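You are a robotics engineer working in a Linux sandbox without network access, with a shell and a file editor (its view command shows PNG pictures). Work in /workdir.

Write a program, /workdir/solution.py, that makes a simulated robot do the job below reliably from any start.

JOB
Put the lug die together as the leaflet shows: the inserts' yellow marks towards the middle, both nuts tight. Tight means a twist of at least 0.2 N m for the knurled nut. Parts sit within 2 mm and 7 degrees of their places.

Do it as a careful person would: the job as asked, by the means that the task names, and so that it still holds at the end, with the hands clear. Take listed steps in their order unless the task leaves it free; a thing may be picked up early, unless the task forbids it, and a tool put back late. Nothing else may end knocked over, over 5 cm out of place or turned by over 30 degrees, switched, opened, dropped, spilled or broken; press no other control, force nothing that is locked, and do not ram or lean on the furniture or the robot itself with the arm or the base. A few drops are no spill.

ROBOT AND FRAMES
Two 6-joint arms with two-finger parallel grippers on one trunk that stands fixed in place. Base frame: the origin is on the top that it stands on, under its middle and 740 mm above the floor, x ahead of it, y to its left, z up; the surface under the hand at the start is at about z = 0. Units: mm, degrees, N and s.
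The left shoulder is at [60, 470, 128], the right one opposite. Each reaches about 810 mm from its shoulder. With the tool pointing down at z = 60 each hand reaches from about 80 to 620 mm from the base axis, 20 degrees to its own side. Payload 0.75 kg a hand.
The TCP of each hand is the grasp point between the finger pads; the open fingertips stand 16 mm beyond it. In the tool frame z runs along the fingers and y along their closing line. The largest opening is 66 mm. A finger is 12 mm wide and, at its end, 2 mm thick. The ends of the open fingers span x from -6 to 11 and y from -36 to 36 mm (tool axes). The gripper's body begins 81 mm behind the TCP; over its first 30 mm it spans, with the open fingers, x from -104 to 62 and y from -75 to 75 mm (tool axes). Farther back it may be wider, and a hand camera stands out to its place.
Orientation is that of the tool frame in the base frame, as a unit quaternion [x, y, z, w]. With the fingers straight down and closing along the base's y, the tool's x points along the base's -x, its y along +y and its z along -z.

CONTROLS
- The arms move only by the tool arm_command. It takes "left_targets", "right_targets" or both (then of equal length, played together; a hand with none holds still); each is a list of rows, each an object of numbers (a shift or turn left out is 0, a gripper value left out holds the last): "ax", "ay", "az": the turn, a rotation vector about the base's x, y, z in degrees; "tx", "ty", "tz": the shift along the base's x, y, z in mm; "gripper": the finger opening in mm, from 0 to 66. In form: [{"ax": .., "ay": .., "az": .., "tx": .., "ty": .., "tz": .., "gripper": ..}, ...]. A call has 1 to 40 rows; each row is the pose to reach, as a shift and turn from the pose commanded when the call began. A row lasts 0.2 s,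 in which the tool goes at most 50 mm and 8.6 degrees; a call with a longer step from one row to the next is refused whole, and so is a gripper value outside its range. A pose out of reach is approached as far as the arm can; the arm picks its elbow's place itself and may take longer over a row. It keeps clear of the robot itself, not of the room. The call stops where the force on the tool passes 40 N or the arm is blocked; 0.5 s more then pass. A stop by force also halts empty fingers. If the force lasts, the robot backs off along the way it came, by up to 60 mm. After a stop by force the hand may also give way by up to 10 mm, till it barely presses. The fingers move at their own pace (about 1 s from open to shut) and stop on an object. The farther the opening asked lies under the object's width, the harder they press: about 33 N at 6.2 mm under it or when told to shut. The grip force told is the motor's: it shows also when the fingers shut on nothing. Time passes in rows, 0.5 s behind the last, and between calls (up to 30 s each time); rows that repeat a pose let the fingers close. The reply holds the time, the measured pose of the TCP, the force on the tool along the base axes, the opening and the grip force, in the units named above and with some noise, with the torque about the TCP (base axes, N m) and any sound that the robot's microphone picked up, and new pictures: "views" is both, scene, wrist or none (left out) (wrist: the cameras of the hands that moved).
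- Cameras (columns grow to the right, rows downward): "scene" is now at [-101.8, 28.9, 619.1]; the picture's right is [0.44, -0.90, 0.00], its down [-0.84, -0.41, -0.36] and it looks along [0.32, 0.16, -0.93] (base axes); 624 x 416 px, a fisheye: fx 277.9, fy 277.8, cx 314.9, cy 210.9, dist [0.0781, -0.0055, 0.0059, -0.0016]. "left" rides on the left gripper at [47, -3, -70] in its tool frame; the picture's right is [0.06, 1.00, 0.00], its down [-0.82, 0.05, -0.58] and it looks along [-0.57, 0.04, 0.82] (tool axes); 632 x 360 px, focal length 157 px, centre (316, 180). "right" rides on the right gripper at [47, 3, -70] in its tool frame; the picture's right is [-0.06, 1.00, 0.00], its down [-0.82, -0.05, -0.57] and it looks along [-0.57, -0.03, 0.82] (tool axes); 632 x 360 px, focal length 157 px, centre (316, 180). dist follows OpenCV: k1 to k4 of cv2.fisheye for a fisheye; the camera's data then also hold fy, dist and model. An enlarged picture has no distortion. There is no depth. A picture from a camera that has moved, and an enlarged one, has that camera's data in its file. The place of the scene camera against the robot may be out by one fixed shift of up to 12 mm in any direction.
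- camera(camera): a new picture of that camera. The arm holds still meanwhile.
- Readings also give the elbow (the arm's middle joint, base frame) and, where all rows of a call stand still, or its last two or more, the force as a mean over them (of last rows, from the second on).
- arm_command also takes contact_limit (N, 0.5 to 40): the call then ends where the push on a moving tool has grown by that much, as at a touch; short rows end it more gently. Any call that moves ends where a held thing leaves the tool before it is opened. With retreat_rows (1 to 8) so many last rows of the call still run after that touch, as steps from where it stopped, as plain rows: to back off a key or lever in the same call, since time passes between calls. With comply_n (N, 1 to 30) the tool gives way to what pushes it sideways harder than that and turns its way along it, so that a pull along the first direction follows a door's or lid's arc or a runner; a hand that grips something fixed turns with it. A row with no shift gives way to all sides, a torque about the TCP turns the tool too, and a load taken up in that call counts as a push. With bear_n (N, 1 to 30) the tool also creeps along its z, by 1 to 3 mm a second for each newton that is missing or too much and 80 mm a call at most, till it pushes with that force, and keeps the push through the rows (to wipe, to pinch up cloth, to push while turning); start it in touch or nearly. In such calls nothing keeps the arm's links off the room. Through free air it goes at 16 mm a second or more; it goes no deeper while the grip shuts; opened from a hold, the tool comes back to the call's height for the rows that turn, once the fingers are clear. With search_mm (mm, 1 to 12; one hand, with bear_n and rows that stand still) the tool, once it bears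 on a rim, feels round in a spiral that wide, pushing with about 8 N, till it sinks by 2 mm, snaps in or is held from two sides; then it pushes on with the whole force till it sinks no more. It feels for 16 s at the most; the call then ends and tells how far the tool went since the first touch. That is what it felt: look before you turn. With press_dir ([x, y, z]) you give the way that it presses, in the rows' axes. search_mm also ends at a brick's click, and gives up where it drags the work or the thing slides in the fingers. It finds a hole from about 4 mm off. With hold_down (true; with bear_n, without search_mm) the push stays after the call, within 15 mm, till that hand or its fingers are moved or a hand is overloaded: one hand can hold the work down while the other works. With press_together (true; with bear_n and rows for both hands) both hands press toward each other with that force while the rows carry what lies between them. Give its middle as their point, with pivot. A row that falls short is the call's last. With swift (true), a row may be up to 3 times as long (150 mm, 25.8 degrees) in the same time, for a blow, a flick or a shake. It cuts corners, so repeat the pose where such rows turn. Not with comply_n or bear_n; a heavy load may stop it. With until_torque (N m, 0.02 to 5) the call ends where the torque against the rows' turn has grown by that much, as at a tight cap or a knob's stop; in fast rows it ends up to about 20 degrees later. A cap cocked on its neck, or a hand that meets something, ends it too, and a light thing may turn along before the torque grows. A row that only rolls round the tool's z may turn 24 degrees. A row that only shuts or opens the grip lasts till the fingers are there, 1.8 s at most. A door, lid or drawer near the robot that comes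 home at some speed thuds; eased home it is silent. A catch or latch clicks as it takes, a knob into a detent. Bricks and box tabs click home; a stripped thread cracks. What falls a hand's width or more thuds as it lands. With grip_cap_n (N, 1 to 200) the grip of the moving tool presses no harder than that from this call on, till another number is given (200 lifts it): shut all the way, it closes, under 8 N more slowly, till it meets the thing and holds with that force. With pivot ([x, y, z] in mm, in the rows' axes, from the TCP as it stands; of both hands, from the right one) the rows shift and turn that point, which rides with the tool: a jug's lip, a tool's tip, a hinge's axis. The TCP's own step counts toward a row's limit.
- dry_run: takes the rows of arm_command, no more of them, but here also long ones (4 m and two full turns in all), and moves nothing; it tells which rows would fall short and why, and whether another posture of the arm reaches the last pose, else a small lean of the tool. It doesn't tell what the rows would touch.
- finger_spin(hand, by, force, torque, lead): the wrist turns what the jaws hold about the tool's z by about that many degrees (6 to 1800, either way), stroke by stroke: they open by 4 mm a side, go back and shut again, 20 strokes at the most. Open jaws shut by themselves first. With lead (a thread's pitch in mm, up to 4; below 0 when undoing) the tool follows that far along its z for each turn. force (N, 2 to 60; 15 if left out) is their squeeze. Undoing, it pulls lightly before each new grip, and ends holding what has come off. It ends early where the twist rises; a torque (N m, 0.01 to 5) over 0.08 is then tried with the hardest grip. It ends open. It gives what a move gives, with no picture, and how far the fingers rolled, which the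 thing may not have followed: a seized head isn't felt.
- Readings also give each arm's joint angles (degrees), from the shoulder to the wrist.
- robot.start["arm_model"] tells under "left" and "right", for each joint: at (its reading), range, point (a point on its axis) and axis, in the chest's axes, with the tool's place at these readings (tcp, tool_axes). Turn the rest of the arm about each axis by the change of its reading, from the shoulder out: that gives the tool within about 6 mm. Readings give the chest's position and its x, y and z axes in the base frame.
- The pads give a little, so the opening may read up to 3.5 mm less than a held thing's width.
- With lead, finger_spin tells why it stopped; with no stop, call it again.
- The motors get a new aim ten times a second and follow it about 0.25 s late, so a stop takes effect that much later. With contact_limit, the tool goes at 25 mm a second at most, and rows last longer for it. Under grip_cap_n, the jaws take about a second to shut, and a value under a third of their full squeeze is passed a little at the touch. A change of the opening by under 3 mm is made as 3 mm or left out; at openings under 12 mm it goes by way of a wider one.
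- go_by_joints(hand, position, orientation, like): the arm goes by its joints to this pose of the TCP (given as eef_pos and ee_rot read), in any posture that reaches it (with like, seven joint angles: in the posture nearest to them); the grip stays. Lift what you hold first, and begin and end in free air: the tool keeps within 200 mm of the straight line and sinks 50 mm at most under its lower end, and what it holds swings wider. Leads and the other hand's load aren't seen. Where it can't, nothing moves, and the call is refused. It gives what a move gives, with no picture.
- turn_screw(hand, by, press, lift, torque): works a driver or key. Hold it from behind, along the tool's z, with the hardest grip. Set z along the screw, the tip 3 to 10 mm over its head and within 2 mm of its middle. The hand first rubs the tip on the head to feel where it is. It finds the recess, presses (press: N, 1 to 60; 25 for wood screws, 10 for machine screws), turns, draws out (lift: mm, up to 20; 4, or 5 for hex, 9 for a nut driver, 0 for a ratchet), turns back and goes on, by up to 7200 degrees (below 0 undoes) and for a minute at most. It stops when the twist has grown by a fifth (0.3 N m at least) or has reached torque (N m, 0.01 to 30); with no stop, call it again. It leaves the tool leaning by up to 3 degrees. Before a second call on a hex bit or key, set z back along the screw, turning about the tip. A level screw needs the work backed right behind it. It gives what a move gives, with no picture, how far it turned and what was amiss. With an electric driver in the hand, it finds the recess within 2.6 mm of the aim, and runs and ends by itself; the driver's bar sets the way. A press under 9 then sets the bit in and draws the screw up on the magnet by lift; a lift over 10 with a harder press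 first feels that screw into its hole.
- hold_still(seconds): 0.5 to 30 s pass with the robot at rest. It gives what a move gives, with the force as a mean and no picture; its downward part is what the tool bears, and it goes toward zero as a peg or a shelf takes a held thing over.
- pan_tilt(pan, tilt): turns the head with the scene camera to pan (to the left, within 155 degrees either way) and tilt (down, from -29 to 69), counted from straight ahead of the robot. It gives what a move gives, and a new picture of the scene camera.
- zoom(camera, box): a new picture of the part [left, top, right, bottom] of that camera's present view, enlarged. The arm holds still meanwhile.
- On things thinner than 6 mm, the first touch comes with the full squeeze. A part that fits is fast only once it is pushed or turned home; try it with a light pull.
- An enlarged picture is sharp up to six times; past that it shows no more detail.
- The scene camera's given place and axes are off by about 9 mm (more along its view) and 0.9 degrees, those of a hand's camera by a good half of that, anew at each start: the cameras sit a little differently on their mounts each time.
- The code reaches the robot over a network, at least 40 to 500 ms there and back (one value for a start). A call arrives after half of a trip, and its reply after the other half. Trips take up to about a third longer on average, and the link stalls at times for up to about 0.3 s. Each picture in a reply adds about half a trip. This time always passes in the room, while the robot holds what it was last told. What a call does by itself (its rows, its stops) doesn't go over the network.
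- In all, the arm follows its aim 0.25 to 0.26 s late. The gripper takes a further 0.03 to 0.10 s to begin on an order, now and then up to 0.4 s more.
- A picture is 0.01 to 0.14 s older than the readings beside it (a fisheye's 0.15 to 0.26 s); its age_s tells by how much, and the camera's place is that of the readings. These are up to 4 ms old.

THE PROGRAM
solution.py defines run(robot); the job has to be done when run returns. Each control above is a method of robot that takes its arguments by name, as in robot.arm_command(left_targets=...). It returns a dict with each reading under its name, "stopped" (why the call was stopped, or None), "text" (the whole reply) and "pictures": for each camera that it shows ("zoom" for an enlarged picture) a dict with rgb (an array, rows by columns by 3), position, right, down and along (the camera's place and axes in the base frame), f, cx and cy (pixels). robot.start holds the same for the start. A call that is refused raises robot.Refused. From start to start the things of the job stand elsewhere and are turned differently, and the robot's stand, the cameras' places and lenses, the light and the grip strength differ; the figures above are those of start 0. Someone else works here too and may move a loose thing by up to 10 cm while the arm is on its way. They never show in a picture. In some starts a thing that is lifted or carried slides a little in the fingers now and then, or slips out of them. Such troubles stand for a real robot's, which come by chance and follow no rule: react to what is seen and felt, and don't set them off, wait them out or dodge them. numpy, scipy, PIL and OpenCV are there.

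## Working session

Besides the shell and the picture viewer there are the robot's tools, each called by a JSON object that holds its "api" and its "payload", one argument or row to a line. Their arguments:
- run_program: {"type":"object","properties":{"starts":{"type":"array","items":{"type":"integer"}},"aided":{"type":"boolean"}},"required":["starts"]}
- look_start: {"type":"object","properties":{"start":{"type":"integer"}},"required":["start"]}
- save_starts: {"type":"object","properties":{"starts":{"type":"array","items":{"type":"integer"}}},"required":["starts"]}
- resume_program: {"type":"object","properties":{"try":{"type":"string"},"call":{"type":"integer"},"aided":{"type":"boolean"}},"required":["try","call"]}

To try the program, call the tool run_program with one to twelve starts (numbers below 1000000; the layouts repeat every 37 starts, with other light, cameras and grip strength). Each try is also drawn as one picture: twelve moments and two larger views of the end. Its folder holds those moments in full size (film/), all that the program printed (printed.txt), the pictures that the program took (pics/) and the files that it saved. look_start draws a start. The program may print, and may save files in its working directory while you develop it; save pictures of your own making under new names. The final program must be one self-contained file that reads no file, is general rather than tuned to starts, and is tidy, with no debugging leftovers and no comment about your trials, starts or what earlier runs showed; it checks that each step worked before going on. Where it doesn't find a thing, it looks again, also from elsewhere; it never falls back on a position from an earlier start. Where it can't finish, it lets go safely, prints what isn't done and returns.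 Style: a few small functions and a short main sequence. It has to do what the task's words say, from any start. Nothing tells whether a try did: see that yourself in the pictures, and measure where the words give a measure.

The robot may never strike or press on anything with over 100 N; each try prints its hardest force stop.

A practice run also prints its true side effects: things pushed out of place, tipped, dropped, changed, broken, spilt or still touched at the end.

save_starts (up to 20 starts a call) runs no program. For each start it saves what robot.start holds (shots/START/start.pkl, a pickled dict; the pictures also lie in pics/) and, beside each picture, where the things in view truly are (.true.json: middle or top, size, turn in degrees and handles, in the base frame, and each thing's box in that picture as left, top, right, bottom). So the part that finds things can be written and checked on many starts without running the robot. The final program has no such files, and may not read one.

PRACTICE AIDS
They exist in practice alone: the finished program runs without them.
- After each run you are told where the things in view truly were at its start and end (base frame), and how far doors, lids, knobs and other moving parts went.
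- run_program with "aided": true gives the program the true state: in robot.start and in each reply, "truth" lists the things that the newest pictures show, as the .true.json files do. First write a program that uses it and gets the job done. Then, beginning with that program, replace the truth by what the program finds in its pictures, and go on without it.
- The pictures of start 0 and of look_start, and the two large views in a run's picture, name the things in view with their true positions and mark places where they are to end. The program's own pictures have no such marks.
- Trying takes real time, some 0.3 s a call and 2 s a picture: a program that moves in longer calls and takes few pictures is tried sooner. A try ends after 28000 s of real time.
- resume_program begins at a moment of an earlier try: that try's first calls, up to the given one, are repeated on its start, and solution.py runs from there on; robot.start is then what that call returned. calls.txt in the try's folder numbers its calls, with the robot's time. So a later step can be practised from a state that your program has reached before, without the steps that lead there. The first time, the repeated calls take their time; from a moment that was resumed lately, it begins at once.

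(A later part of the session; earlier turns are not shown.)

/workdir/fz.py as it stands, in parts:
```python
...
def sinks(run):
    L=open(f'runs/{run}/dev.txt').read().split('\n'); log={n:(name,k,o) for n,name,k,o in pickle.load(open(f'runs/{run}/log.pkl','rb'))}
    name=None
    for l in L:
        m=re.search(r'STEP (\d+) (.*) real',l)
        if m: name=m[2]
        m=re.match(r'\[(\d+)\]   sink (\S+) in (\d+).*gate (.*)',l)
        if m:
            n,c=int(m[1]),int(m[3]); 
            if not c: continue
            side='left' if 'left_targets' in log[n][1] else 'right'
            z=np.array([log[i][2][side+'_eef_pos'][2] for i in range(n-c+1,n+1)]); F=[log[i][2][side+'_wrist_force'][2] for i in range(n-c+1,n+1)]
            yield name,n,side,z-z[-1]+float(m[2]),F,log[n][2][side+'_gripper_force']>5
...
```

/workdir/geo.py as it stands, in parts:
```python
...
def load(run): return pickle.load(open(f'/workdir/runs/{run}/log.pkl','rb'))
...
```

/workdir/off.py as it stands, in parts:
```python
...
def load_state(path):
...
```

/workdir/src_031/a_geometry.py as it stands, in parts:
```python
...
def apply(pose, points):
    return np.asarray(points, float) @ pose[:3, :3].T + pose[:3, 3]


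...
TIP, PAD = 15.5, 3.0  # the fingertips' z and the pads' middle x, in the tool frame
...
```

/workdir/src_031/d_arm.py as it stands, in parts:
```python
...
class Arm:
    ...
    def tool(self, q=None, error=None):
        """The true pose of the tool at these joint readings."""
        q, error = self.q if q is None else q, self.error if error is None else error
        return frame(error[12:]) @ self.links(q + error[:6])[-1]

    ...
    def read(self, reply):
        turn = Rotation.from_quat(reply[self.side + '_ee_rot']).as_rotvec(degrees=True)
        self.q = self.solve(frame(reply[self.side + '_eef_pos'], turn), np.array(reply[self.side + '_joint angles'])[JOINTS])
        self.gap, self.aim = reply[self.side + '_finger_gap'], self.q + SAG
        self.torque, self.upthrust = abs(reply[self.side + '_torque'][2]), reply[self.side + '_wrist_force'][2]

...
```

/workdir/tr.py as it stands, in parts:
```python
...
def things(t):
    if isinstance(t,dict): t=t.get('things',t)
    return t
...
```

{"api": "run_program", "payload": {
  "starts": [37,38,39,40,42,43,44,45,46,47,49,56],
  "aided": true
}}

```text
start 37: the program ran to its end; ended at 2096 s after 1174 calls; force stops 0; side effects: none; picture: runs/031_start37/film.png
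truly, at the start (base frame, mm): die base middle [222.0, -64.0, 43.0], turned 106.0 degrees; spacer rail middle [396.0, 303.0, 17.0], turned 27.0 degrees; spacer rail middle [105.0, 20.0, 17.0], turned -118.0 degrees; ejector plate middle [270.0, 154.0, 5.0], turned 155.0 degrees; ejector pin middle [257.0, -207.0, 32.0], turned -92.0 degrees; ejector pin middle [256.0, -240.0, 32.0], turned -92.0 degrees; ejector pin middle [255.0, -273.0, 32.0], turned -92.0 degrees; ejector pin middle [254.0, -306.0, 32.0], turned -92.0 degrees; return spring middle [100.0, -193.0, 12.0], turned -45.0 degrees; return spring middle [316.0, -187.0, 12.0], turned 5.0 degrees; holder plate middle [402.0, -91.0, 7.0], turned 112.0 degrees; runner block middle [26.0, 202.0, 8.0], turned 173.0 degrees; cavity insert middle [211.0, 307.0, 8.0], turned -34.0 degrees; cavity insert middle [290.0, 274.0, 8.0], turned -6.0 degrees; sprue cone middle [65.0, -290.0, 15.0], turned -135.0 degrees; washer middle [366.0, -280.0, 15.0], turned -105.0 degrees
truly, at the end (base frame, mm): die base middle [222.0, -63.0, 43.0], turned 105.0 degrees; spacer rail middle [206.0, -2.0, 35.0], turned -73.0 degrees; spacer rail middle [239.0, -124.0, 35.0], turned -75.0 degrees; ejector plate middle [222.0, -63.0, 23.0], turned 105.0 degrees; ejector pin middle [228.0, -34.0, 47.0], turned -164.0 degrees; ejector pin middle [217.0, -92.0, 47.0], turned 0.0 degrees; ejector pin middle [242.0, -85.0, 47.0], turned -90.0 degrees; holder plate middle [222.0, -63.0, 59.0], turned -75.0 degrees; runner block middle [222.0, -63.0, 67.0], turned -75.0 degrees; cavity insert middle [215.0, -37.0, 67.0], turned -74.0 degrees; cavity insert middle [229.0, -88.0, 67.0], turned 105.0 degrees; core pin middle [219.0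, -36.0, 75.0], turned -75.0 degrees; core pin middle [224.0, -89.0, 75.0], turned -75.0 degrees; sprue cone middle [222.0, -62.0, 80.0], turned -149.0 degrees; washer middle [239.0, -124.0, 67.0], turned -33.0 degrees; knurled nut middle [206.0, -3.0, 79.0], turned 114.0 degrees

start 38: the program ran to its end; ended at 2250 s after 1577 calls; force stops 2, the hardest at 40 N; side effects: none; picture: runs/031_start38/film.png
truly, at the start (base frame, mm): die base middle [283.0, 34.0, 43.0], turned -87.0 degrees; spacer rail middle [352.0, 225.0, 17.0], turned -77.0 degrees; spacer rail middle [151.0, 138.0, 17.0], turned -108.0 degrees; ejector plate middle [188.0, 332.0, 5.0], turned 22.0 degrees; ejector pin middle [145.0, -162.0, 32.0], turned -57.0 degrees; ejector pin middle [162.0, -190.0, 32.0], turned -57.0 degrees; return spring middle [33.0, -272.0, 12.0], turned 67.0 degrees; return spring middle [342.0, -160.0, 12.0], turned -45.0 degrees; holder plate middle [406.0, -55.0, 7.0], turned -91.0 degrees; runner block middle [419.0, 76.0, 8.0], turned 26.0 degrees; cavity insert middle [255.0, 200.0, 8.0], turned -170.0 degrees; cavity insert middle [434.0, 371.0, 8.0], turned 106.0 degrees; sprue cone middle [344.0, -225.0, 15.0], turned 145.0 degrees; washer middle [238.0, -256.0, 15.0], turned -90.0 degrees; washer middle [238.0, -306.0, 15.0], turned -90.0 degrees; knurled nut middle [223.0, -169.0, 11.0], turned -108.0 degrees
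truly, at the end (base frame, mm): die base middle [286.0, 23.0, 43.0], turned -85.0 degrees; spacer rail middle [291.0, -39.0, 35.0], turned -85.0 degrees; spacer rail middle [280.0, 86.0, 35.0], turned -85.0 degrees; ejector plate middle [286.0, 23.0, 23.0], turned 94.0 degrees; ejector pin middle [270.0, 48.0, 47.0], turned -71.0 degrees; ejector pin middle [296.0, 50.0, 47.0], turned -122.0 degrees; return spring middle [289.0, -17.0, 40.0], turned 3.0 degrees; holder plate middle [285.0, 23.0, 59.0], turned -85.0 degrees; runner block middle [286.0, 22.0, 67.0], turned 95.0 degrees; cavity insert middle [284.0, 50.0, 67.0], turned -85.0 degrees; cavity insert middle [288.0, -4.0, 67.0], turned 95.0 degrees; core pin middle [288.0, 50.0, 75.0], turned -72.0 degrees; sprue cone middle [286.0, 22.0, 80.0], turned 107.0 degrees; washer middle [281.0, 86.0, 67.0], turned 122.0 degrees; washer middle [291.0, -39.0, 67.0], turned -58.0 degrees; knurled nut middle [281.0, 86.0, 79.0], turned 178.0 degrees
n.py", line 1420, in g
    try: return f(*a)
                ~^^^^
  File "solution.py", line 1218, in tighten
    raise Trouble('the nut was not gripped')
<run_path>.Trouble: the nut was not gripped

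start 39: the program ran to its end; ended at 2148 s after 1273 calls; force stops 0; side effects: none; picture: runs/031_start39/film.png
truly, at the start (base frame, mm): die base middle [229.0, -40.0, 43.0], turned -90.0 degrees; spacer rail middle [415.0, 134.0, 17.0], turned -75.0 degrees; spacer rail middle [321.0, 309.0, 17.0], turned 141.0 degrees; ejector plate middle [284.0, 183.0, 5.0], turned -169.0 degrees; ejector pin middle [254.0, -185.0, 32.0], turned -100.0 degrees; ejector pin middle [249.0, -218.0, 32.0], turned -100.0 degrees; ejector pin middle [243.0, -250.0, 32.0], turned -100.0 degrees; ejector pin middle [238.0, -283.0, 32.0], turned -100.0 degrees; return spring middle [143.0, -271.0, 12.0], turned -121.0 degrees; return spring middle [448.0, -335.0, 12.0], turned -31.0 degrees; holder plate middle [332.0, 18.0, 7.0], turned 88.0 degrees; runner block middle [423.0, 214.0, 8.0], turned 134.0 degrees; cavity insert middle [118.0, 12.0, 8.0], turned 89.0 degrees; cavity insert middle [406.0, 288.0, 8.0], turned -83.0 degrees; sprue cone middle [425.0, -287.0, 15.0], turned -53.0 degrees; washer middle [327.0, -189.0, 15.0], turned -95.0 degrees
truly, at the end (base frame, mm): die base middle [229.0, -41.0, 43.0], turned -90.0 degrees; spacer rail middle [229.0, -104.0, 35.0], turned -90.0 degrees; spacer rail middle [229.0, 22.0, 35.0], turned 90.0 degrees; ejector plate middle [229.0, -41.0, 23.0], turned -90.0 degrees; ejector pin middle [216.0, -15.0, 47.0], turned -109.0 degrees; ejector pin middle [242.0, -15.0, 47.0], turned -170.0 degrees; ejector pin middle [216.0, -67.0, 47.0], turned -15.0 degrees; ejector pin middle [242.0, -67.0, 47.0], turned -119.0 degrees; holder plate middle [229.0, -41.0, 59.0], turned 90.0 degrees; runner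 block middle [229.0, -41.0, 67.0], turned 90.0 degrees; cavity insert middle [228.0, -67.0, 67.0], turned 90.0 degrees; cavity insert middle [229.0, -15.0, 67.0], turned -90.0 degrees; core pin middle [224.0, -67.0, 75.0], turned -91.0 degrees; core pin middle [234.0, -14.0, 75.0], turned -89.0 degrees; sprue cone middle [228.0, -41.0, 80.0], turned -6.0 degrees; knurled nut middle [229.0, -104.0, 79.0], turned 53.0 degrees

start 40: the program ran to its end; ended at 2185 s after 1293 calls; force stops 0; side effects: none; picture: runs/031_start40/film.png
truly, at the start (base frame, mm): die base middle [135.0, 37.0, 43.0], turned -87.0 degrees; spacer rail middle [296.0, 142.0, 17.0], turned -127.0 degrees; spacer rail middle [110.0, -140.0, 17.0], turned -29.0 degrees; ejector plate middle [25.0, 280.0, 5.0], turned -108.0 degrees; ejector pin middle [165.0, -213.0, 32.0], turned -96.0 degrees; ejector pin middle [161.0, -245.0, 32.0], turned -96.0 degrees; ejector pin middle [158.0, -278.0, 32.0], turned -96.0 degrees; ejector pin middle [154.0, -311.0, 32.0], turned -96.0 degrees; return spring middle [326.0, -95.0, 12.0], turned 0.0 degrees; return spring middle [35.0, -250.0, 12.0], turned 177.0 degrees; holder plate middle [254.0, 12.0, 7.0], turned -99.0 degrees; runner block middle [212.0, 178.0, 8.0], turned -27.0 degrees; cavity insert middle [333.0, 250.0, 8.0], turned 63.0 degrees; cavity insert middle [121.0, 191.0, 8.0], turned -149.0 degrees; sprue cone middle [232.0, -96.0, 15.0], turned 171.0 degrees; washer middle [234.0, -187.0, 15.0], turned -92.0 degrees
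truly, at the end (base frame, mm): die base middle [135.0, 38.0, 43.0], turned -88.0 degrees; spacer rail middle [132.0, 100.0, 35.0], turned -87.0 degrees; spacer rail middle [138.0, -25.0, 35.0], turned -88.0 degrees; ejector plate middle [135.0, 37.0, 23.0], turned -88.0 degrees; ejector pin middle [148.0, 65.0, 47.0], turned -10.0 degrees; ejector pin middle [121.0, 63.0, 47.0], turned -118.0 degrees; ejector pin middle [124.0, 10.0, 47.0], turned -28.0 degrees; ejector pin middle [150.0, 11.0, 47.0], turned -118.0 degrees; return spring middle [134.0, 79.0, 40.0], turned -20.0 degrees; holder plate middle [136.0, 37.0, 59.0], turned -87.0 degrees; runner block middle [136.0, 38.0, 67.0], turned -88.0 degrees; cavity insert middle [137.0, 11.0, 67.0], turned 92.0 degrees; cavity insert middle [134.0, 65.0, 67.0], turned -87.0 degrees; core pin middle [139.0, 64.0, 75.0], turned -42.0 degrees; core pin middle [133.0, 11.0, 75.0], turned -87.0 degrees; sprue cone middle [136.0, 38.0, 80.0], turned -143.0 degrees

start 42: the program ran to its end; ended at 1638 s after 1127 calls; force stops 0; side effects: none; picture: runs/031_start42/film.png
truly, at the start (base frame, mm): die base middle [188.0, -11.0, 43.0], turned 87.0 degrees; spacer rail middle [315.0, 131.0, 17.0], turned -2.0 degrees; spacer rail middle [265.0, 315.0, 17.0], turned -98.0 degrees; ejector plate middle [352.0, 245.0, 5.0], turned 10.0 degrees; return spring middle [330.0, 59.0, 12.0], turned -166.0 degrees; return spring middle [391.0, -218.0, 12.0], turned -44.0 degrees; holder plate middle [404.0, 13.0, 7.0], turned -104.0 degrees; runner block middle [177.0, 196.0, 8.0], turned 10.0 degrees; cavity insert middle [410.0, 404.0, 8.0], turned -63.0 degrees; cavity insert middle [432.0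, 170.0, 8.0], turned -19.0 degrees; sprue cone middle [304.0, -139.0, 15.0], turned 117.0 degrees; washer middle [260.0, -240.0, 15.0], turned -113.0 degrees; washer middle [240.0, -286.0, 15.0], turned -113.0 degrees; knurled nut middle [355.0, -107.0, 11.0], turned -89.0 degrees; knurled nut middle [317.0, -378.0, 11.0], turned 86.0 degrees; washer rest middle [250.0, -263.0, 8.0], turned -113.0 degrees
truly, at the end (base frame, mm): die base middle [188.0, -11.0, 43.0], turned 87.0 degrees; spacer rail middle [191.0, 52.0, 35.0], turned -93.0 degrees; spacer rail middle [185.0, -74.0, 35.0], turned -93.0 degrees; ejector plate middle [188.0, -11.0, 23.0], turned -93.0 degrees; ejector pin middle [174.0, -37.0, 47.0], turned -19.0 degrees; ejector pin middle [200.0, -39.0, 47.0], turned -93.0 degrees; return spring middle [190.0, 30.0, 40.0], turned 158.0 degrees; return spring middle [186.0, -51.0, 40.0], turned 15.0 degrees; holder plate middle [188.0, -11.0, 59.0], turned -93.0 degrees; runner block middle [188.0, -12.0, 67.0], turned -93.0 degrees; cavity insert middle [187.0, -38.0, 67.0], turned 87.0 degrees; cavity insert middle [190.0, 14.0, 67.0], turned -93.0 degrees; core pin middle [183.0, -38.0, 75.0], turned -78.0 degrees; sprue cone middle [188.0, -11.0, 80.0], turned 145.0 degrees; washer middle [192.0, 52.0, 67.0], turned -22.0 degrees; washer middle [185.0, -74.0, 67.0], turned -74.0 degrees

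start 43: the program ran to its end; ended at 2068 s after 1313 calls; force stops 0; side effects: none; picture: runs/031_start43/film.png
truly, at the start (base frame, mm): die base middle [231.0, -34.0, 43.0], turned -108.0 degrees; spacer rail middle [239.0, 386.0, 17.0], turned 132.0 degrees; spacer rail middle [196.0, 198.0, 17.0], turned 152.0 degrees; ejector plate middle [341.0, 171.0, 5.0], turned -79.0 degrees; ejector pin middle [275.0, -216.0, 32.0], turned -107.0 degrees; ejector pin middle [265.0, -248.0, 32.0], turned -107.0 degrees; ejector pin middle [255.0, -280.0, 32.0], turned -107.0 degrees; ejector pin middle [246.0, -311.0, 32.0], turned -107.0 degrees; return spring middle [314.0, -397.0, 12.0], turned 122.0 degrees; holder plate middle [432.0, -12.0, 7.0], turned -84.0 degrees; runner block middle [242.0, 273.0, 8.0], turned 123.0 degrees; cavity insert middle [434.0, 149.0, 8.0], turned 44.0 degrees; cavity insert middle [405.0, 327.0, 8.0], turned 61.0 degrees; core pin middle [236.0, -205.0, 17.0], turned -107.0 degrees; core pin middle [227.0, -236.0, 17.0], turned -107.0 degrees; sprue cone middle [460.0, -118.0, 15.0], turned -156.0 degrees
truly, at the end (base frame, mm): die base middle [230.0, -33.0, 43.0], turned -108.0 degrees; spacer rail middle [211.0, -93.0, 35.0], turned -107.0 degrees; spacer rail middle [249.0, 28.0, 35.0], turned 74.0 degrees; ejector plate middle [230.0, -33.0, 23.0], turned -107.0 degrees; ejector pin middle [226.0, -4.0, 47.0], turned -122.0 degrees; ejector pin middle [250.0, -11.0, 47.0], turned 163.0 degrees; ejector pin middle [210.0, -55.0, 47.0], turned -34.0 degrees; ejector pin middle [235.0, -62.0, 47.0], turned -137.0 degrees; return spring middle [218.0, -72.0, 40.0], turned -133.0 degrees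; holder plate middle [230.0, -33.0, 59.0], turned -107.0 degrees; runner block middle [230.0, -33.0, 67.0], turned -107.0 degrees; cavity insert middle [238.0, -8.0, 67.0], turned -107.0 degrees; cavity insert middle [222.0, -59.0, 67.0], turned 72.0 degrees; core pin middle [218.0, -57.0, 75.0], turned -92.0 degrees; core pin middle [243.0, -9.0, 75.0], turned -92.0 degrees; sprue cone middle [230.0, -32.0, 80.0], turned -126.0 degrees

start 44: the program ran to its end; ended at 2000 s after 1384 calls; force stops 0; side effects: none; picture: runs/031_start44/film.png
truly, at the start (base frame, mm): die base middle [206.0, -53.0, 43.0], turned 2.0 degrees; spacer rail middle [248.0, 224.0, 17.0], turned -82.0 degrees; spacer rail middle [239.0, 46.0, 17.0], turned -54.0 degrees; ejector plate middle [327.0, 279.0, 5.0], turned -82.0 degrees; ejector pin middle [262.0, -222.0, 32.0], turned -83.0 degrees; ejector pin middle [266.0, -255.0, 32.0], turned -83.0 degrees; ejector pin middle [270.0, -287.0, 32.0], turned -83.0 degrees; return spring middle [239.0, 117.0, 12.0], turned 87.0 degrees; holder plate middle [392.0, -42.0, 7.0], turned 90.0 degrees; runner block middle [232.0, 272.0, 8.0], turned -90.0 degrees; cavity insert middle [421.0, 288.0, 8.0], turned -80.0 degrees; cavity insert middle [516.0, 315.0, 8.0], turned -174.0 degrees; washer middle [379.0, -174.0, 15.0], turned -120.0 degrees; washer middle [354.0, -218.0, 15.0], turned -120.0 degrees; knurled nut middle [108.0, -271.0, 11.0], turned -127.0 degrees; knurled nut middle [158.0, -351.0, 11.0], turned -1.0 degrees
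truly, at the end (base frame, mm): die base middle [205.0, -26.0, 43.0], turned -1.0 degrees; spacer rail middle [143.0, -25.0, 35.0], turned 179.0 degrees; spacer rail middle [269.0, -27.0, 35.0], turned -1.0 degrees; ejector plate middle [206.0, -26.0, 23.0], turned 178.0 degrees; ejector pin middle [232.0, -14.0, 47.0], turned -17.0 degrees; ejector pin middle [232.0, -40.0, 47.0], turned -107.0 degrees; ejector pin middle [179.0, -13.0, 47.0], turned -76.0 degrees; ejector pin middle [178.0, -39.0, 53.0], turned -172.0 degrees; return spring middle [246.0, -27.0, 40.0], turned 106.0 degrees; holder plate middle [205.0, -27.0, 59.0], turned -1.0 degrees; runner block middle [206.0, -27.0, 67.0], turned 179.0 degrees; cavity insert middle [179.0, -26.0, 67.0], turned -1.0 degrees; cavity insert middle [232.0, -27.0, 67.0], turned 179.0 degrees; core pin middle [179.0, -21.0, 75.0], turned -166.0 degrees; core pin middle [232.0, -32.0, 75.0], turned -166.0 degrees; sprue cone middle [206.0, -27.0, 80.0], turned 166.0 degrees

start 45: the program ran to its end; ended at 2108 s after 1408 calls; force stops 1, the hardest at 42 N; side effects: none; picture: runs/031_start45/film.png
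truly, at the start (base frame, mm): die base middle [117.0, -27.0, 43.0], turned -82.0 degrees; spacer rail middle [-23.0, 300.0, 17.0], turned -52.0 degrees; spacer rail middle [235.0, 139.0, 17.0], turned 106.0 degrees; ejector plate middle [267.0, 309.0, 5.0], turned -143.0 degrees; return spring middle [36.0, -140.0, 12.0], turned -32.0 degrees; holder plate middle [268.0, -44.0, 7.0], turned 85.0 degrees; runner block middle [219.0, 89.0, 8.0], turned -95.0 degrees; cavity insert middle [299.0, 128.0, 8.0], turned 11.0 degrees; cavity insert middle [285.0, 427.0, 8.0], turned -18.0 degrees; sprue cone middle [-8.0, -276.0, 15.0], turned -27.0 degrees; washer middle [211.0, -171.0, 15.0], turned -68.0 degrees; washer middle [229.0, -217.0, 15.0], turned -68.0 degrees; knurled nut middle [296.0, -178.0, 11.0], turned 122.0 degrees; knurled nut middle [299.0, -274.0, 11.0], turned -77.0 degrees; door plate middle [316.0, -696.0, 15.0], turned -90.0 degrees; cam middle [244.0, -697.0, 15.0], turned 0.0 degrees
truly, at the end (base frame, mm): die base middle [136.0, 45.0, 43.0], turned -97.0 degrees; spacer rail middle [129.0, -18.0, 35.0], turned 83.0 degrees; spacer rail middle [143.0, 107.0, 35.0], turned 83.0 degrees; ejector plate middle [136.0, 44.0, 23.0], turned 84.0 degrees; ejector pin middle [152.0, 69.0, 47.0], turned 158.0 degrees; ejector pin middle [126.0, 72.0, 47.0], turned -127.0 degrees; holder plate middle [136.0, 44.0, 59.0], turned 83.0 degrees; runner block middle [135.0, 44.0, 67.0], turned -97.0 degrees; cavity insert middle [133.0, 18.0, 67.0], turned 83.0 degrees; cavity insert middle [139.0, 71.0, 67.0], turned -97.0 degrees; core pin middle [143.0, 70.0, 75.0], turned -112.0 degrees; knurled nut middle [144.0, 107.0, 79.0], turned 178.0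 degrees; knurled nut middle [129.0, -18.0, 86.0], turned -50.0 degrees; door plate middle [316.0, -696.0, 15.0], turned -90.0 degrees; cam middle [244.0, -697.0, 15.0], turned 0.0 degrees; plate rest middle [286.0, -700.0, 7.0], turned -90.0 degrees
n.py", line 1420, in g
    try: return f(*a)
                ~^^^^
  File "solution.py", line 1218, in tighten
    raise Trouble('the nut was not gripped')
<run_path>.Trouble: the nut was not gripped

start 46: the program ran to its end; ended at 1842 s after 1231 calls; force stops 0; side effects: none; picture: runs/031_start46/film.png
truly, at the start (base frame, mm): die base middle [214.0, 0.0, 43.0], turned -83.0 degrees; spacer rail middle [175.0, 185.0, 17.0], turned 154.0 degrees; spacer rail middle [97.0, 163.0, 17.0], turned 51.0 degrees; ejector plate middle [333.0, 155.0, 5.0], turned 81.0 degrees; ejector pin middle [272.0, -261.0, 32.0], turned -121.0 degrees; ejector pin middle [255.0, -290.0, 32.0], turned -121.0 degrees; ejector pin middle [238.0, -318.0, 32.0], turned -121.0 degrees; ejector pin middle [221.0, -347.0, 32.0], turned -121.0 degrees; return spring middle [466.0, -296.0, 12.0], turned 162.0 degrees; holder plate middle [349.0, -23.0, 7.0], turned -109.0 degrees; runner block middle [364.0, 328.0, 8.0], turned 73.0 degrees; cavity insert middle [255.0, 161.0, 8.0], turned -14.0 degrees; cavity insert middle [538.0, 314.0, 8.0], turned 168.0 degrees; core pin middle [238.0, -241.0, 17.0], turned -121.0 degrees; core pin middle [221.0, -269.0, 17.0], turned -121.0 degrees; washer middle [350.0, -251.0, 15.0], turned -92.0 degrees
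truly, at the end (base frame, mm): die base middle [213.0, -2.0, 43.0], turned -83.0 degrees; spacer rail middle [221.0, -64.0, 35.0], turned 98.0 degrees; spacer rail middle [205.0, 61.0, 35.0], turned 97.0 degrees; ejector plate middle [213.0, -2.0, 23.0], turned 97.0 degrees; ejector pin middle [197.0, 22.0, 47.0], turned -98.0 degrees; ejector pin middle [223.0, 25.0, 47.0], turned 112.0 degrees; ejector pin middle [204.0, -30.0, 47.0], turned -8.0 degrees; ejector pin middle [230.0, -27.0, 47.0], turned -114.0 degrees; return spring middle [219.0, -42.0, 40.0], turned 69.0 degrees; holder plate middle [213.0, -2.0, 59.0], turned -83.0 degrees; runner block middle [213.0, -2.0, 67.0], turned 97.0 degrees; cavity insert middle [210.0, 23.0, 67.0], turned -83.0 degrees; cavity insert middle [216.0, -28.0, 67.0], turned 97.0 degrees; core pin middle [214.0, 24.0, 75.0], turned -40.0 degrees; core pin middle [212.0, -29.0, 75.0], turned -83.0 degrees; sprue cone middle [213.0, -3.0, 80.0], turned -71.0 degrees

start 47: the program ran to its end; ended at 882 s after 725 calls; force stops 0; side effects: none; picture: runs/031_start47/film.png
truly, at the start (base frame, mm): die base middle [290.0, -24.0, 43.0], turned -92.0 degrees; spacer rail middle [21.0, 211.0, 17.0], turned 26.0 degrees; spacer rail middle [361.0, 322.0, 17.0], turned -9.0 degrees; ejector plate middle [464.0, 359.0, 5.0], turned 164.0 degrees; ejector pin middle [278.0, -178.0, 32.0], turned -102.0 degrees; ejector pin middle [271.0, -210.0, 32.0], turned -102.0 degrees; ejector pin middle [264.0, -242.0, 32.0], turned -102.0 degrees; ejector pin middle [257.0, -274.0, 32.0], turned -102.0 degrees; return spring middle [278.0, -388.0, 12.0], turned 118.0 degrees; return spring middle [404.0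, -184.0, 12.0], turned 104.0 degrees; holder plate middle [411.0, -34.0, 7.0], turned -106.0 degrees; runner block middle [270.0, 116.0, 8.0], turned 29.0 degrees; cavity insert middle [425.0, 188.0, 8.0], turned -80.0 degrees; cavity insert middle [358.0, 178.0, 8.0], turned 32.0 degrees; sprue cone middle [198.0, -26.0, 15.0], turned -123.0 degrees; washer middle [355.0, -258.0, 15.0], turned -57.0 degrees
truly, at the end (base frame, mm): die base middle [288.0, -26.0, 43.0], turned -91.0 degrees; spacer rail middle [287.0, -90.0, 35.0], turned -91.0 degrees; spacer rail middle [289.0, 37.0, 35.0], turned -91.0 degrees; ejector plate middle [288.0, -27.0, 23.0], turned -91.0 degrees; ejector pin middle [301.0, -54.0, 47.0], turned -122.0 degrees; return spring middle [287.0, -67.0, 40.0], turned 161.0 degrees; holder plate middle [288.0, -26.0, 59.0], turned -91.0 degrees; runner block middle [270.0, 116.0, 8.0], turned 29.0 degrees; cavity insert middle [425.0, 188.0, 8.0], turned -80.0 degrees; cavity insert middle [358.0, 178.0, 8.0], turned 32.0 degrees; core pin middle [236.0, -174.0, 17.0], turned -105.0 degrees; core pin middle [228.0, -206.0, 17.0], turned -105.0 degrees; washer middle [355.0, -258.0, 15.0], turned -57.0 degrees; washer middle [382.0, -300.0, 15.0], turned -57.0 degrees; knurled nut middle [482.0, -329.0, 11.0], turned -46.0 degrees; knurled nut middle [110.0, -210.0, 11.0], turned 134.0 degrees
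                 ~~~~~~~~~~~~~~~^^
  File "solution.py", line 919, in look_round
    raise Trouble('the leaflet or the die is not in sight')
<run_path>.Trouble: the leaflet or the die is not in sight

start 49: the program ran to its end; ended at 2088 s after 1244 calls; force stops 0; side effects: none; picture: runs/031_start49/film.png
truly, at the start (base frame, mm): die base middle [223.0, 1.0, 43.0], turned -108.0 degrees; spacer rail middle [342.0, -113.0, 17.0], turned 141.0 degrees; spacer rail middle [322.0, 280.0, 17.0], turned 120.0 degrees; ejector plate middle [156.0, 312.0, 5.0], turned -23.0 degrees; return spring middle [249.0, 209.0, 12.0], turned -58.0 degrees; return spring middle [201.0, 154.0, 12.0], turned 131.0 degrees; holder plate middle [427.0, -40.0, 7.0], turned -98.0 degrees; runner block middle [392.0, 118.0, 8.0], turned 134.0 degrees; cavity insert middle [358.0, 416.0, 8.0], turned 138.0 degrees; cavity insert middle [430.0, 192.0, 8.0], turned -50.0 degrees; sprue cone middle [343.0, -44.0, 15.0], turned 106.0 degrees; washer middle [351.0, -219.0, 15.0], turned -92.0 degrees; washer middle [349.0, -269.0, 15.0], turned -92.0 degrees; knurled nut middle [217.0, -343.0, 11.0], turned -34.0 degrees; knurled nut middle [442.0, -192.0, 11.0], turned 78.0 degrees; washer rest middle [350.0, -244.0, 8.0], turned -92.0 degrees
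truly, at the end (base frame, mm): die base middle [223.0, 1.0, 43.0], turned -108.0 degrees; spacer rail middle [203.0, -59.0, 35.0], turned -108.0 degrees; spacer rail middle [242.0, 61.0, 35.0], turned 72.0 degrees; ejector plate middle [223.0, 0.0, 23.0], turned 72.0 degrees; ejector pin middle [218.0, 29.0, 47.0], turned 27.0 degrees; ejector pin middle [202.0, -21.0, 47.0], turned -64.0 degrees; return spring middle [236.0, 39.0, 40.0], turned -111.0 degrees; return spring middle [210.0, -38.0, 40.0], turned 97.0 degrees; holder plate middle [223.0, 0.0, 59.0], turned -108.0 degrees; runner block middle [223.0, 0.0, 67.0], turned 72.0 degrees; cavity insert middle [214.0, -24.0, 67.0], turned 72.0 degrees; cavity insert middle [231.0, 25.0, 67.0], turned -108.0 degrees; core pin middle [209.0, -22.0, 75.0], turned -123.0 degrees; sprue cone middle [223.0, 0.0, 80.0], turned 132.0 degrees; washer middle [242.0, 60.0, 67.0], turned 0.0 degrees; washer middle [203.0, -60.0, 67.0], turned -48.0 degrees

start 56: the program ran to its end; ended at 2399 s after 1470 calls; force stops 0; side effects: none; picture: runs/031_start56/film.png
truly, at the start (base frame, mm): die base middle [8.0, -160.0, 43.0], turned -92.0 degrees; spacer rail middle [260.0, -10.0, 17.0], turned -170.0 degrees; spacer rail middle [312.0, 182.0, 17.0], turned 136.0 degrees; ejector plate middle [317.0, 279.0, 5.0], turned 0.0 degrees; ejector pin middle [224.0, -242.0, 32.0], turned -85.0 degrees; ejector pin middle [227.0, -274.0, 32.0], turned -85.0 degrees; ejector pin middle [230.0, -307.0, 32.0], turned -85.0 degrees; return spring middle [270.0, -93.0, 12.0], turned -150.0 degrees; holder plate middle [353.0, 10.0, 7.0], turned -115.0 degrees; runner block middle [210.0, 356.0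, 8.0], turned 115.0 degrees; cavity insert middle [166.0, 219.0, 8.0], turned 76.0 degrees; cavity insert middle [170.0, 97.0, 8.0], turned 122.0 degrees; sprue cone middle [257.0, -142.0, 15.0], turned 123.0 degrees; washer middle [314.0, -200.0, 15.0], turned -88.0 degrees; washer middle [315.0, -250.0, 15.0], turned -88.0 degrees; knurled nut middle [172.0, -19.0, 11.0], turned 5.0 degrees
truly, at the end (base frame, mm): die base middle [8.0, -159.0, 43.0], turned -92.0 degrees; spacer rail middle [9.0, -97.0, 35.0], turned -92.0 degrees; spacer rail middle [6.0, -222.0, 35.0], turned -92.0 degrees; ejector plate middle [8.0, -160.0, 23.0], turned -91.0 degrees; ejector pin middle [-5.0, -133.0, 47.0], turned -91.0 degrees; ejector pin middle [-6.0, -186.0, 47.0], turned -17.0 degrees; holder plate middle [7.0, -159.0, 59.0], turned -92.0 degrees; runner block middle [7.0, -160.0, 67.0], turned -92.0 degrees; cavity insert middle [8.0, -133.0, 67.0], turned -91.0 degrees; cavity insert middle [7.0, -186.0, 67.0], turned 88.0 degrees; core pin middle [2.0, -186.0, 75.0], turned -63.0 degrees; core pin middle [12.0, -133.0, 75.0], turned -62.0 degrees; sprue cone middle [7.0, -160.0, 80.0], turned 152.0 degrees; washer middle [10.0, -96.0, 67.0], turned -47.0 degrees; knurled nut middle [9.0, -96.0, 79.0], turned -10.0 degrees; knurled nut middle [6.0, -222.0, 79.0], turned -52.0 degrees
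```

```bash
cd /workdir; grep -H "TROUBLE\|NOT SEATED\|heave" runs/031_*/dev.txt | sed 's/runs\/031_start//; s/\/dev.txt//' | cut -c1-150; for r in runs/031_*; do echo "$(basename $r) $(grep -h 'STEP\|end of' $r/dev.txt | awk '{printf "%s ", substr($1,2,length($1)-2)}' | awk '{for(i=2;i<=NF;i++) printf "%d ", $i-$(i-1)}')"; done
```

```text
37:[570]   heave from [ 45.51  37.85  73.66   3.64  70.78 118.58] 14.33066211605161
37:[572]   heave [ 45.74  29.29  69.28   3.31  85.55 118.72]
37:[613] TROUBLE fill Trouble the runner block is not where it was 
38:[1349] TROUBLE tighten Trouble the nut was not gripped 
38:[1410] TROUBLE tighten Trouble the left arm was stopped: stopped in row 4 (left hand): the force on the tool passed its limit at 40 N (the readings
38:[1469] TROUBLE tighten Trouble the left arm was stopped: stopped in row 4 (left hand): the force on the tool passed its limit at 40 N (the readings
38:[1519] TROUBLE tighten Trouble the nut was not gripped 
38:[1574] TROUBLE tighten Trouble the nut was not gripped 
39:[524]   heave from [ 59.05  37.53  75.84   8.53  51.19 -32.49] 14.609368534022131
39:[526]   heave [ 59.31  26.92  74.73   7.04  65.08 -29.85]
39:[1059] TROUBLE fill Trouble the nut was not gripped 
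42:[524]   heave from [ 50.31  37.94  78.7   19.93  39.38 -43.16] 15.029446802121072
42:[526]   heave [ 50.36  24.27  82.42  15.3   51.37 -37.21]
43:[310] TROUBLE fill Trouble the left arm was stopped: stopped in row 6 (left hand): the held thing left the tool; the commanded pose is now the meas
43:[627] TROUBLE fill Trouble the holder plate is not where it was 
43:[684]   heave from [ 46.23  36.79  81.56  24.85  38.96 -57.04] 14.637395668069109
43:[686]   heave [ 46.12  24.48  82.72  18.96  51.15 -48.97]
44:[516]   heave from [ 47.54  34.53  80.57  15.71  52.03 -46.3 ] 14.169894694444881
44:[518]   heave [ 47.68  26.35  75.02  13.5   67.76 -42.37]
44:[1166] TROUBLE tighten Trouble the nut was not gripped 
44:[1309] TROUBLE tighten Trouble the nut was not gripped 
45:[1150] TROUBLE tighten Trouble the nut was not gripped 
45:[1221] TROUBLE tighten Trouble the nut was not gripped 
45:[1286] TROUBLE tighten Trouble the nut was not gripped 
45:[1344] TROUBLE tighten Trouble the nut was not gripped 
45:[1405] TROUBLE tighten Trouble the nut was not gripped 
47:[512]   heave from [ 49.07  38.73  73.96   5.97  54.75 -29.15] 14.88414534317097
47:[514]   heave [ 48.97  26.02  76.6    4.98  66.81 -27.5 ]
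47:[563] TROUBLE fill Trouble the right arm was stopped: stopped in row 6 (right hand): the held thing left the tool; the commanded pose is now the me
47:[608] TROUBLE survey Trouble the leaflet or the die is not in sight 
47:[608] TROUBLE recover Trouble the leaflet or the die is not in sight 
47:[647] TROUBLE survey Trouble the leaflet or the die is not in sight 
47:[647] TROUBLE recover Trouble the leaflet or the die is not in sight 
47:[686] TROUBLE survey Trouble the leaflet or the die is not in sight 
47:[686] TROUBLE recover Trouble the leaflet or the die is not in sight 
47:[725] TROUBLE survey Trouble the leaflet or the die is not in sight 
47:[725] TROUBLE recover Trouble the leaflet or the die is not in sight 
49:[542]   heave from [ 47.9   39.5   72.64   7.41  53.26 -45.73] 14.939352311977876
49:[544]   heave [ 47.94  26.85  75.75   6.09  64.54 -43.37]
56:[603]   heave from [ 57.92  39.18  72.9    0.34  55.05 -13.54] 14.930495195768367
56:[605]   heave [ 57.8   26.42  75.81   0.3   67.01 -13.29]
031_start37 122 60 53 40 38 41 36 37 34 48 70 42 39 41 38 35 41 33 41 40 78 69 
031_start38 62 130 47 123 42 41 119 33 37 54 44 44 82 77 37 39 41 37 42 38 
031_start39 76 64 47 39 42 36 36 44 34 102 40 39 90 40 55 56 36 39 36 72 82 71 
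031_start40 63 64 49 41 176 38 39 38 39 53 37 45 74 41 51 39 37 37 40 42 71 74 
031_start42 65 60 44 42 37 38 53 39 37 49 44 42 41 40 45 42 36 37 37 41 73 87 
031_start43 71 126 95 40 39 40 39 37 35 111 45 51 75 55 36 36 35 35 38 35 68 71 
031_start44 65 61 48 42 37 39 39 37 35 108 39 48 39 42 36 119 35 34 37 40 149 150 
031_start45 116 119 47 42 43 34 38 34 38 60 42 46 43 38 38 35 37 37 38 39 
031_start46 61 62 46 38 40 41 38 39 37 154 38 46 57 40 38 49 43 37 43 38 73 78 
031_start47 58 62 46 42 42 42 36 39 36 
031_start49 60 61 48 46 44 40 56 35 38 117 39 46 80 41 52 38 39 35 46 39 74 71 
031_start56 80 103 83 36 36 35 38 41 35 51 70 38 74 41 35 35 34 35 41 35 327 61 
```

```bash
cd /workdir && sed -n '/STEP 20/,$p' runs/031_start45/dev.txt | cut -c1-170 | head -60; echo; sed -n '/STEP 20/,/STEP 21/p' runs/031_start44/dev.txt | cut -c1-150 | head -50
```

```text
[1062] ===== STEP 20 nut real 2083 robot 2040 sim 1584.2
[1069]   fit 191 locate met 0.74 n 555 f 506 [-0.3  -0.01 -0.46 -0.22  0.04 -0.12]
[1079]   sink 0.09 in 9 [-0.17  0.03  0.09 -0.75  0.02  0.03] F [1.3, -2.4, 3.5] gate 
[1080]   grip 0 -> 25.5
[1082]   roll -160 T 0.04 [107.91  35.6   70.51]
[1084]   grip 37.0 -> 37.4
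[1085]   roll 160 T 0.06 [105.58  39.54  73.28]
[1089]   grip 0 -> 25.7
[1091]   roll -160 T 0.01 [107.83  35.73  78.29]
[1093]   grip 37.0 -> 37.4
[1094]   roll 160 T 0.06 [106.71  37.03  80.09]
[1095]   grip 0 -> 25.5
[1097]   roll -160 T 0.06 [107.21  36.6   78.1 ]
[1099]   grip 37.0 -> 37.4
[1100]   roll 160 T 0.03 [106.73  37.41  80.79]
[1104]   grip 0 -> 25.7
[1106]   roll -160 T 0.04 [107.71  36.22  77.55]
[1108]   grip 37.0 -> 37.4
[1109]   roll 160 T 0.05 [106.45  38.14  79.49]
[1113]   grip 0 -> 25.7
[1115]   roll -160 T 0.06 [107.81  35.48  78.42]
[1117]   grip 37.0 -> 37.4
[1118]   roll 160 T 0.05 [105.46  38.08  81.01]
[1121]   grip 0 -> 25.7
[1123]   roll -160 T 0.07 [107.84  35.99  78.37]
[1125]   grip 37.0 -> 37.4
[1126]   roll 160 T 0.07 [106.83  36.47  81.41]
[1128]   grip 0 -> 25.7
[1130]   !! arm_command stopped in row 21 (left hand): the torque grew by the amount asked; the commanded pose is now the measured one []
[1130]   roll -66 T 0.36 [107.64  35.79  78.15]
[1131]   roll -69 T 0.19 [107.54  35.89  78.15]
[1132]   roll -73 T 0.35 [107.96  36.22  78.14]
[1133]   roll -78 T 0.33 [109.16  36.66  78.33]
[1134]   roll -83 T 0.29 [110.12  36.9   78.21]
[1135]   roll -88 T 0.15 [111.7   36.56  78.21]
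[1136]   roll -94 T 0.11 [113.08  36.05  78.1 ]
[1137]   !! arm_command stopped in row 3 (left hand): the torque grew by the amount asked; the commanded pose is now the measured one []
[1137]   roll -112 T 0.17 [118.24  32.82  78.25]
[1138]   roll -116 T 0.10 [118.77  31.76  78.57]
[1139]   roll -121 T 0.11 [119.53  30.59  78.59]
[1140]   roll -125 T 0.28 [119.85  29.83  78.71]
[1141]   !! arm_command stopped in row 2 (left hand): the held thing left the tool; the commanded pose is now the measured one []
[1141]   roll -130 T 0.05 [124.44  27.95  80.63]
[1142]   roll -159 T 0.01 [125.95  27.8   81.11]
[1144]   grip 37.0 -> 36.4
[1145]   !! arm_command stopped in row 8 (left hand): the force on the tool passed its limit at 42 N (the readings are from after the stop); the commanded pose is now the
[1145]   roll -24 T 0.01 [135.44  44.62  83.29]
[1150]   grip 0 -> 0.0
[1150] TROUBLE tighten Trouble the nut was not gripped 
[1150] RECOVER
[1151]   grip 10.0 -> 9.1
[1170] SURVEY 3 [('die', 114, -24, 101), ('pin', 86, -269, -92), ('was', 218, -196, 111)]
[1174]   fit 192 locate met 0.68 n 557 f 503 [-0.25  0.74 -0.59 -0.03 -0.21  0.34]
[1184]   sink -0.48 in 9 [-0.36  0.25 -0.48 -0.62 -0.07  0.08] F [-0.4, -0.9, 3.8] gate 
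[1185]   grip 0 -> 26.0
[1187]   !! arm_command stopped in row 3 (left hand): the torque grew by the amount asked; the commanded pose is now the measured one []
[1187]   roll 147 T 0.14 [99.52 33.86 77.3 ]
[1188]   roll 144 T 0.26 [99.52 33.96 77.31]
[1189]   roll 140 T 0.28 [99.22 33.95 77.31]
[1190]   roll 134 T 0.07 [98.11 33.64 77.51]

[1080] ===== STEP 20 nut real 2147 robot 2098 sim 1500.7
[1085]   fit 193 locate met 0.78 n 650 f 632 [-0.56  0.17 -0.27  0.19  0.15  0.34]
[1094]   sink -0.25 in 8 [-0.07 -0.49 -0.25  0.5  -0.29  0.07] F [-0.4, -0.7, 3.1] gate 
[1095]   grip 0 -> 26.3
[1097]   roll 160 T 0.04 [271.03 -50.78  69.71]
[1099]   grip 37.0 -> 37.4
[1100]   roll -160 T 0.05 [270.   -53.89  72.25]
[1104]   grip 0 -> 25.5
[1106]   roll 160 T 0.06 [270.96 -49.51  79.34]
[1108]   grip 37.0 -> 37.4
[1109]   roll -160 T 0.07 [269.74 -50.33  81.07]
[1111]   grip 0 -> 25.9
[1113]   roll 160 T 0.06 [270.98 -50.29  78.94]
[1115]   grip 37.0 -> 37.4
[1116]   roll -160 T 0.08 [270.88 -53.06  81.4 ]
[1120]   grip 0 -> 25.5
[1122]   roll 161 T 0.05 [270.79 -50.    77.54]
[1124]   grip 37.0 -> 37.4
[1125]   roll -160 T 0.04 [271.   -50.73  79.76]
[1126]   grip 0 -> 25.9
[1128]   roll 160 T 0.04 [270.73 -50.52  77.66]
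[1130]   grip 37.0 -> 37.4
[1131]   roll -160 T 0.00 [269.8  -50.38  78.68]
[1135]   grip 0 -> 25.5
[1137]   roll 160 T 0.01 [270.8  -50.84  79.84]
[1139]   grip 37.0 -> 36.6
[1140]   roll -161 T 0.01 [270.61 -52.19  82.42]
[1144]   grip 0 -> 25.9
[1146]   !! arm_command stopped in row 21 (right hand): the torque grew by the amount asked; the commanded pose is now the measured one []
[1146]   roll 67 T 0.15 [267.9  -50.59  76.46]
[1147]   roll 70 T 0.28 [267.98 -50.49  76.49]
[1148]   roll 75 T 0.22 [267.05 -50.1   76.28]
[1149]   roll 81 T 0.11 [265.87 -49.16  76.47]
[1150]   roll 85 T 0.13 [265.12 -48.23  76.37]
[1151]   roll 90 T 0.24 [264.43 -47.51  76.42]
[1152]   roll 95 T 0.15 [263.44 -46.05  76.4 ]
[1153]   roll 100 T 0.19 [263.13 -45.21  76.38]
[1154]   roll 106 T 0.01 [263.   -44.25  76.55]
[1155]   !! arm_command stopped in row 3 (right hand): the torque grew by the amount asked; the commanded pose is now the measured one []
[1155]   roll 120 T 0.02 [264.31 -42.05  77.45]
[1156]   roll 124 T 0.04 [264.07 -41.94  77.42]
[1157]   roll 129 T 0.01 [263.87 -41.98  77.43]
[1158]   roll 134 T 0.02 [263.73 -41.84  77.41]
[1159]   roll 139 T 0.04 [263.77 -41.65  77.53]
[1160]   roll 160 T 0.10 [264.85 -39.56  78.08]
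[1162]   grip 37.0 -> 36.6
[1163]   roll -159 T 0.23 [260.77 -44.87  86.82]
[1166]   grip 0 -> 0.0
[1166] TROUBLE tighten Trouble the nut was not gripped 
[1166] RECOVER
```

```bash
cd /workdir && cat > nt.py <<'E'
from tr import *
run,a,b,side=sys.argv[1],int(sys.argv[2]),int(sys.argv[3]),sys.argv[4]
cell=load_state(sorted(glob.glob(f'runs/{run}/state*.pkl'))[-1])[0]; arm=cell.arms[side=='right']
for n,name,k,o in pickle.load(open(f'runs/{run}/log.pkl','rb')):
    if a<=n<=b and side+'_eef_pos' in o:
        arm.read(o); p=apply(arm.tool(),(0,0,TIP)); th=things(o.get('truth',[]))
        B=[(t['centre'][:2],t['yaw'],t['tilt']) for t in th if t['name']=='die base']; N=[(t['centre'],t['yaw']) for t in th if t['name']=='knurled nut' and norm(np.array(t['centre'][:2])-p[:2])<40]
        print(n,'j5 %.0f'%arm.q[5],p.round(1),'F',o[side+'_wrist_force'],'T',o[side+'_torque'],o[side+'_finger_gap'],o[side+'_gripper_force'],B,N)
E
python3 nt.py 031_start45 1126 1146 left | sed 's/\.0,/,/g; s/\.0\]/]/g'; python3 nt.py 031_start44 1144 1163 right | sed 's/\.0,/,/g; s/\.0\]/]/g'
```

```text
Traceback (most recent call last):
  File "/workdir/nt.py", line 1, in <module>
    from tr import *
  File "/workdir/tr.py", line 1, in <module>
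    from off import *
  File "/workdir/off.py", line 2, in <module>
    for f in sorted(glob.glob('/workdir/src/[a-e]_*.py')): exec(open(f).read())
                                                           ~~~~^^^^^^^^^^^^^^^^
  File "<string>", line 14, in <module>
  File "scipy/linalg/_cythonized_array_utils.pyx", line 11, in init scipy.linalg._cythonized_array_utils
  File "/workdir/nt.py", line 2, in <module>
    run,a,b,side=sys.argv[1],int(sys.argv[2]),int(sys.argv[3]),sys.argv[4]
                 ^^^
NameError: name 'sys' is not defined. Did you forget to import 'sys'?
Traceback (most recent call last):
  File "/workdir/nt.py", line 1, in <module>
    from tr import *
  File "/workdir/tr.py", line 1, in <module>
    from off import *
  File "/workdir/off.py", line 2, in <module>
    for f in sorted(glob.glob('/workdir/src/[a-e]_*.py')): exec(open(f).read())
                                                           ~~~~^^^^^^^^^^^^^^^^
  File "<string>", line 14, in <module>
  File "scipy/linalg/_cythonized_array_utils.pyx", line 11, in init scipy.linalg._cythonized_array_utils
  File "/workdir/nt.py", line 2, in <module>
    run,a,b,side=sys.argv[1],int(sys.argv[2]),int(sys.argv[3]),sys.argv[4]
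                 ^^^
NameError: name 'sys' is not defined. Did you forget to import 'sys'?
```

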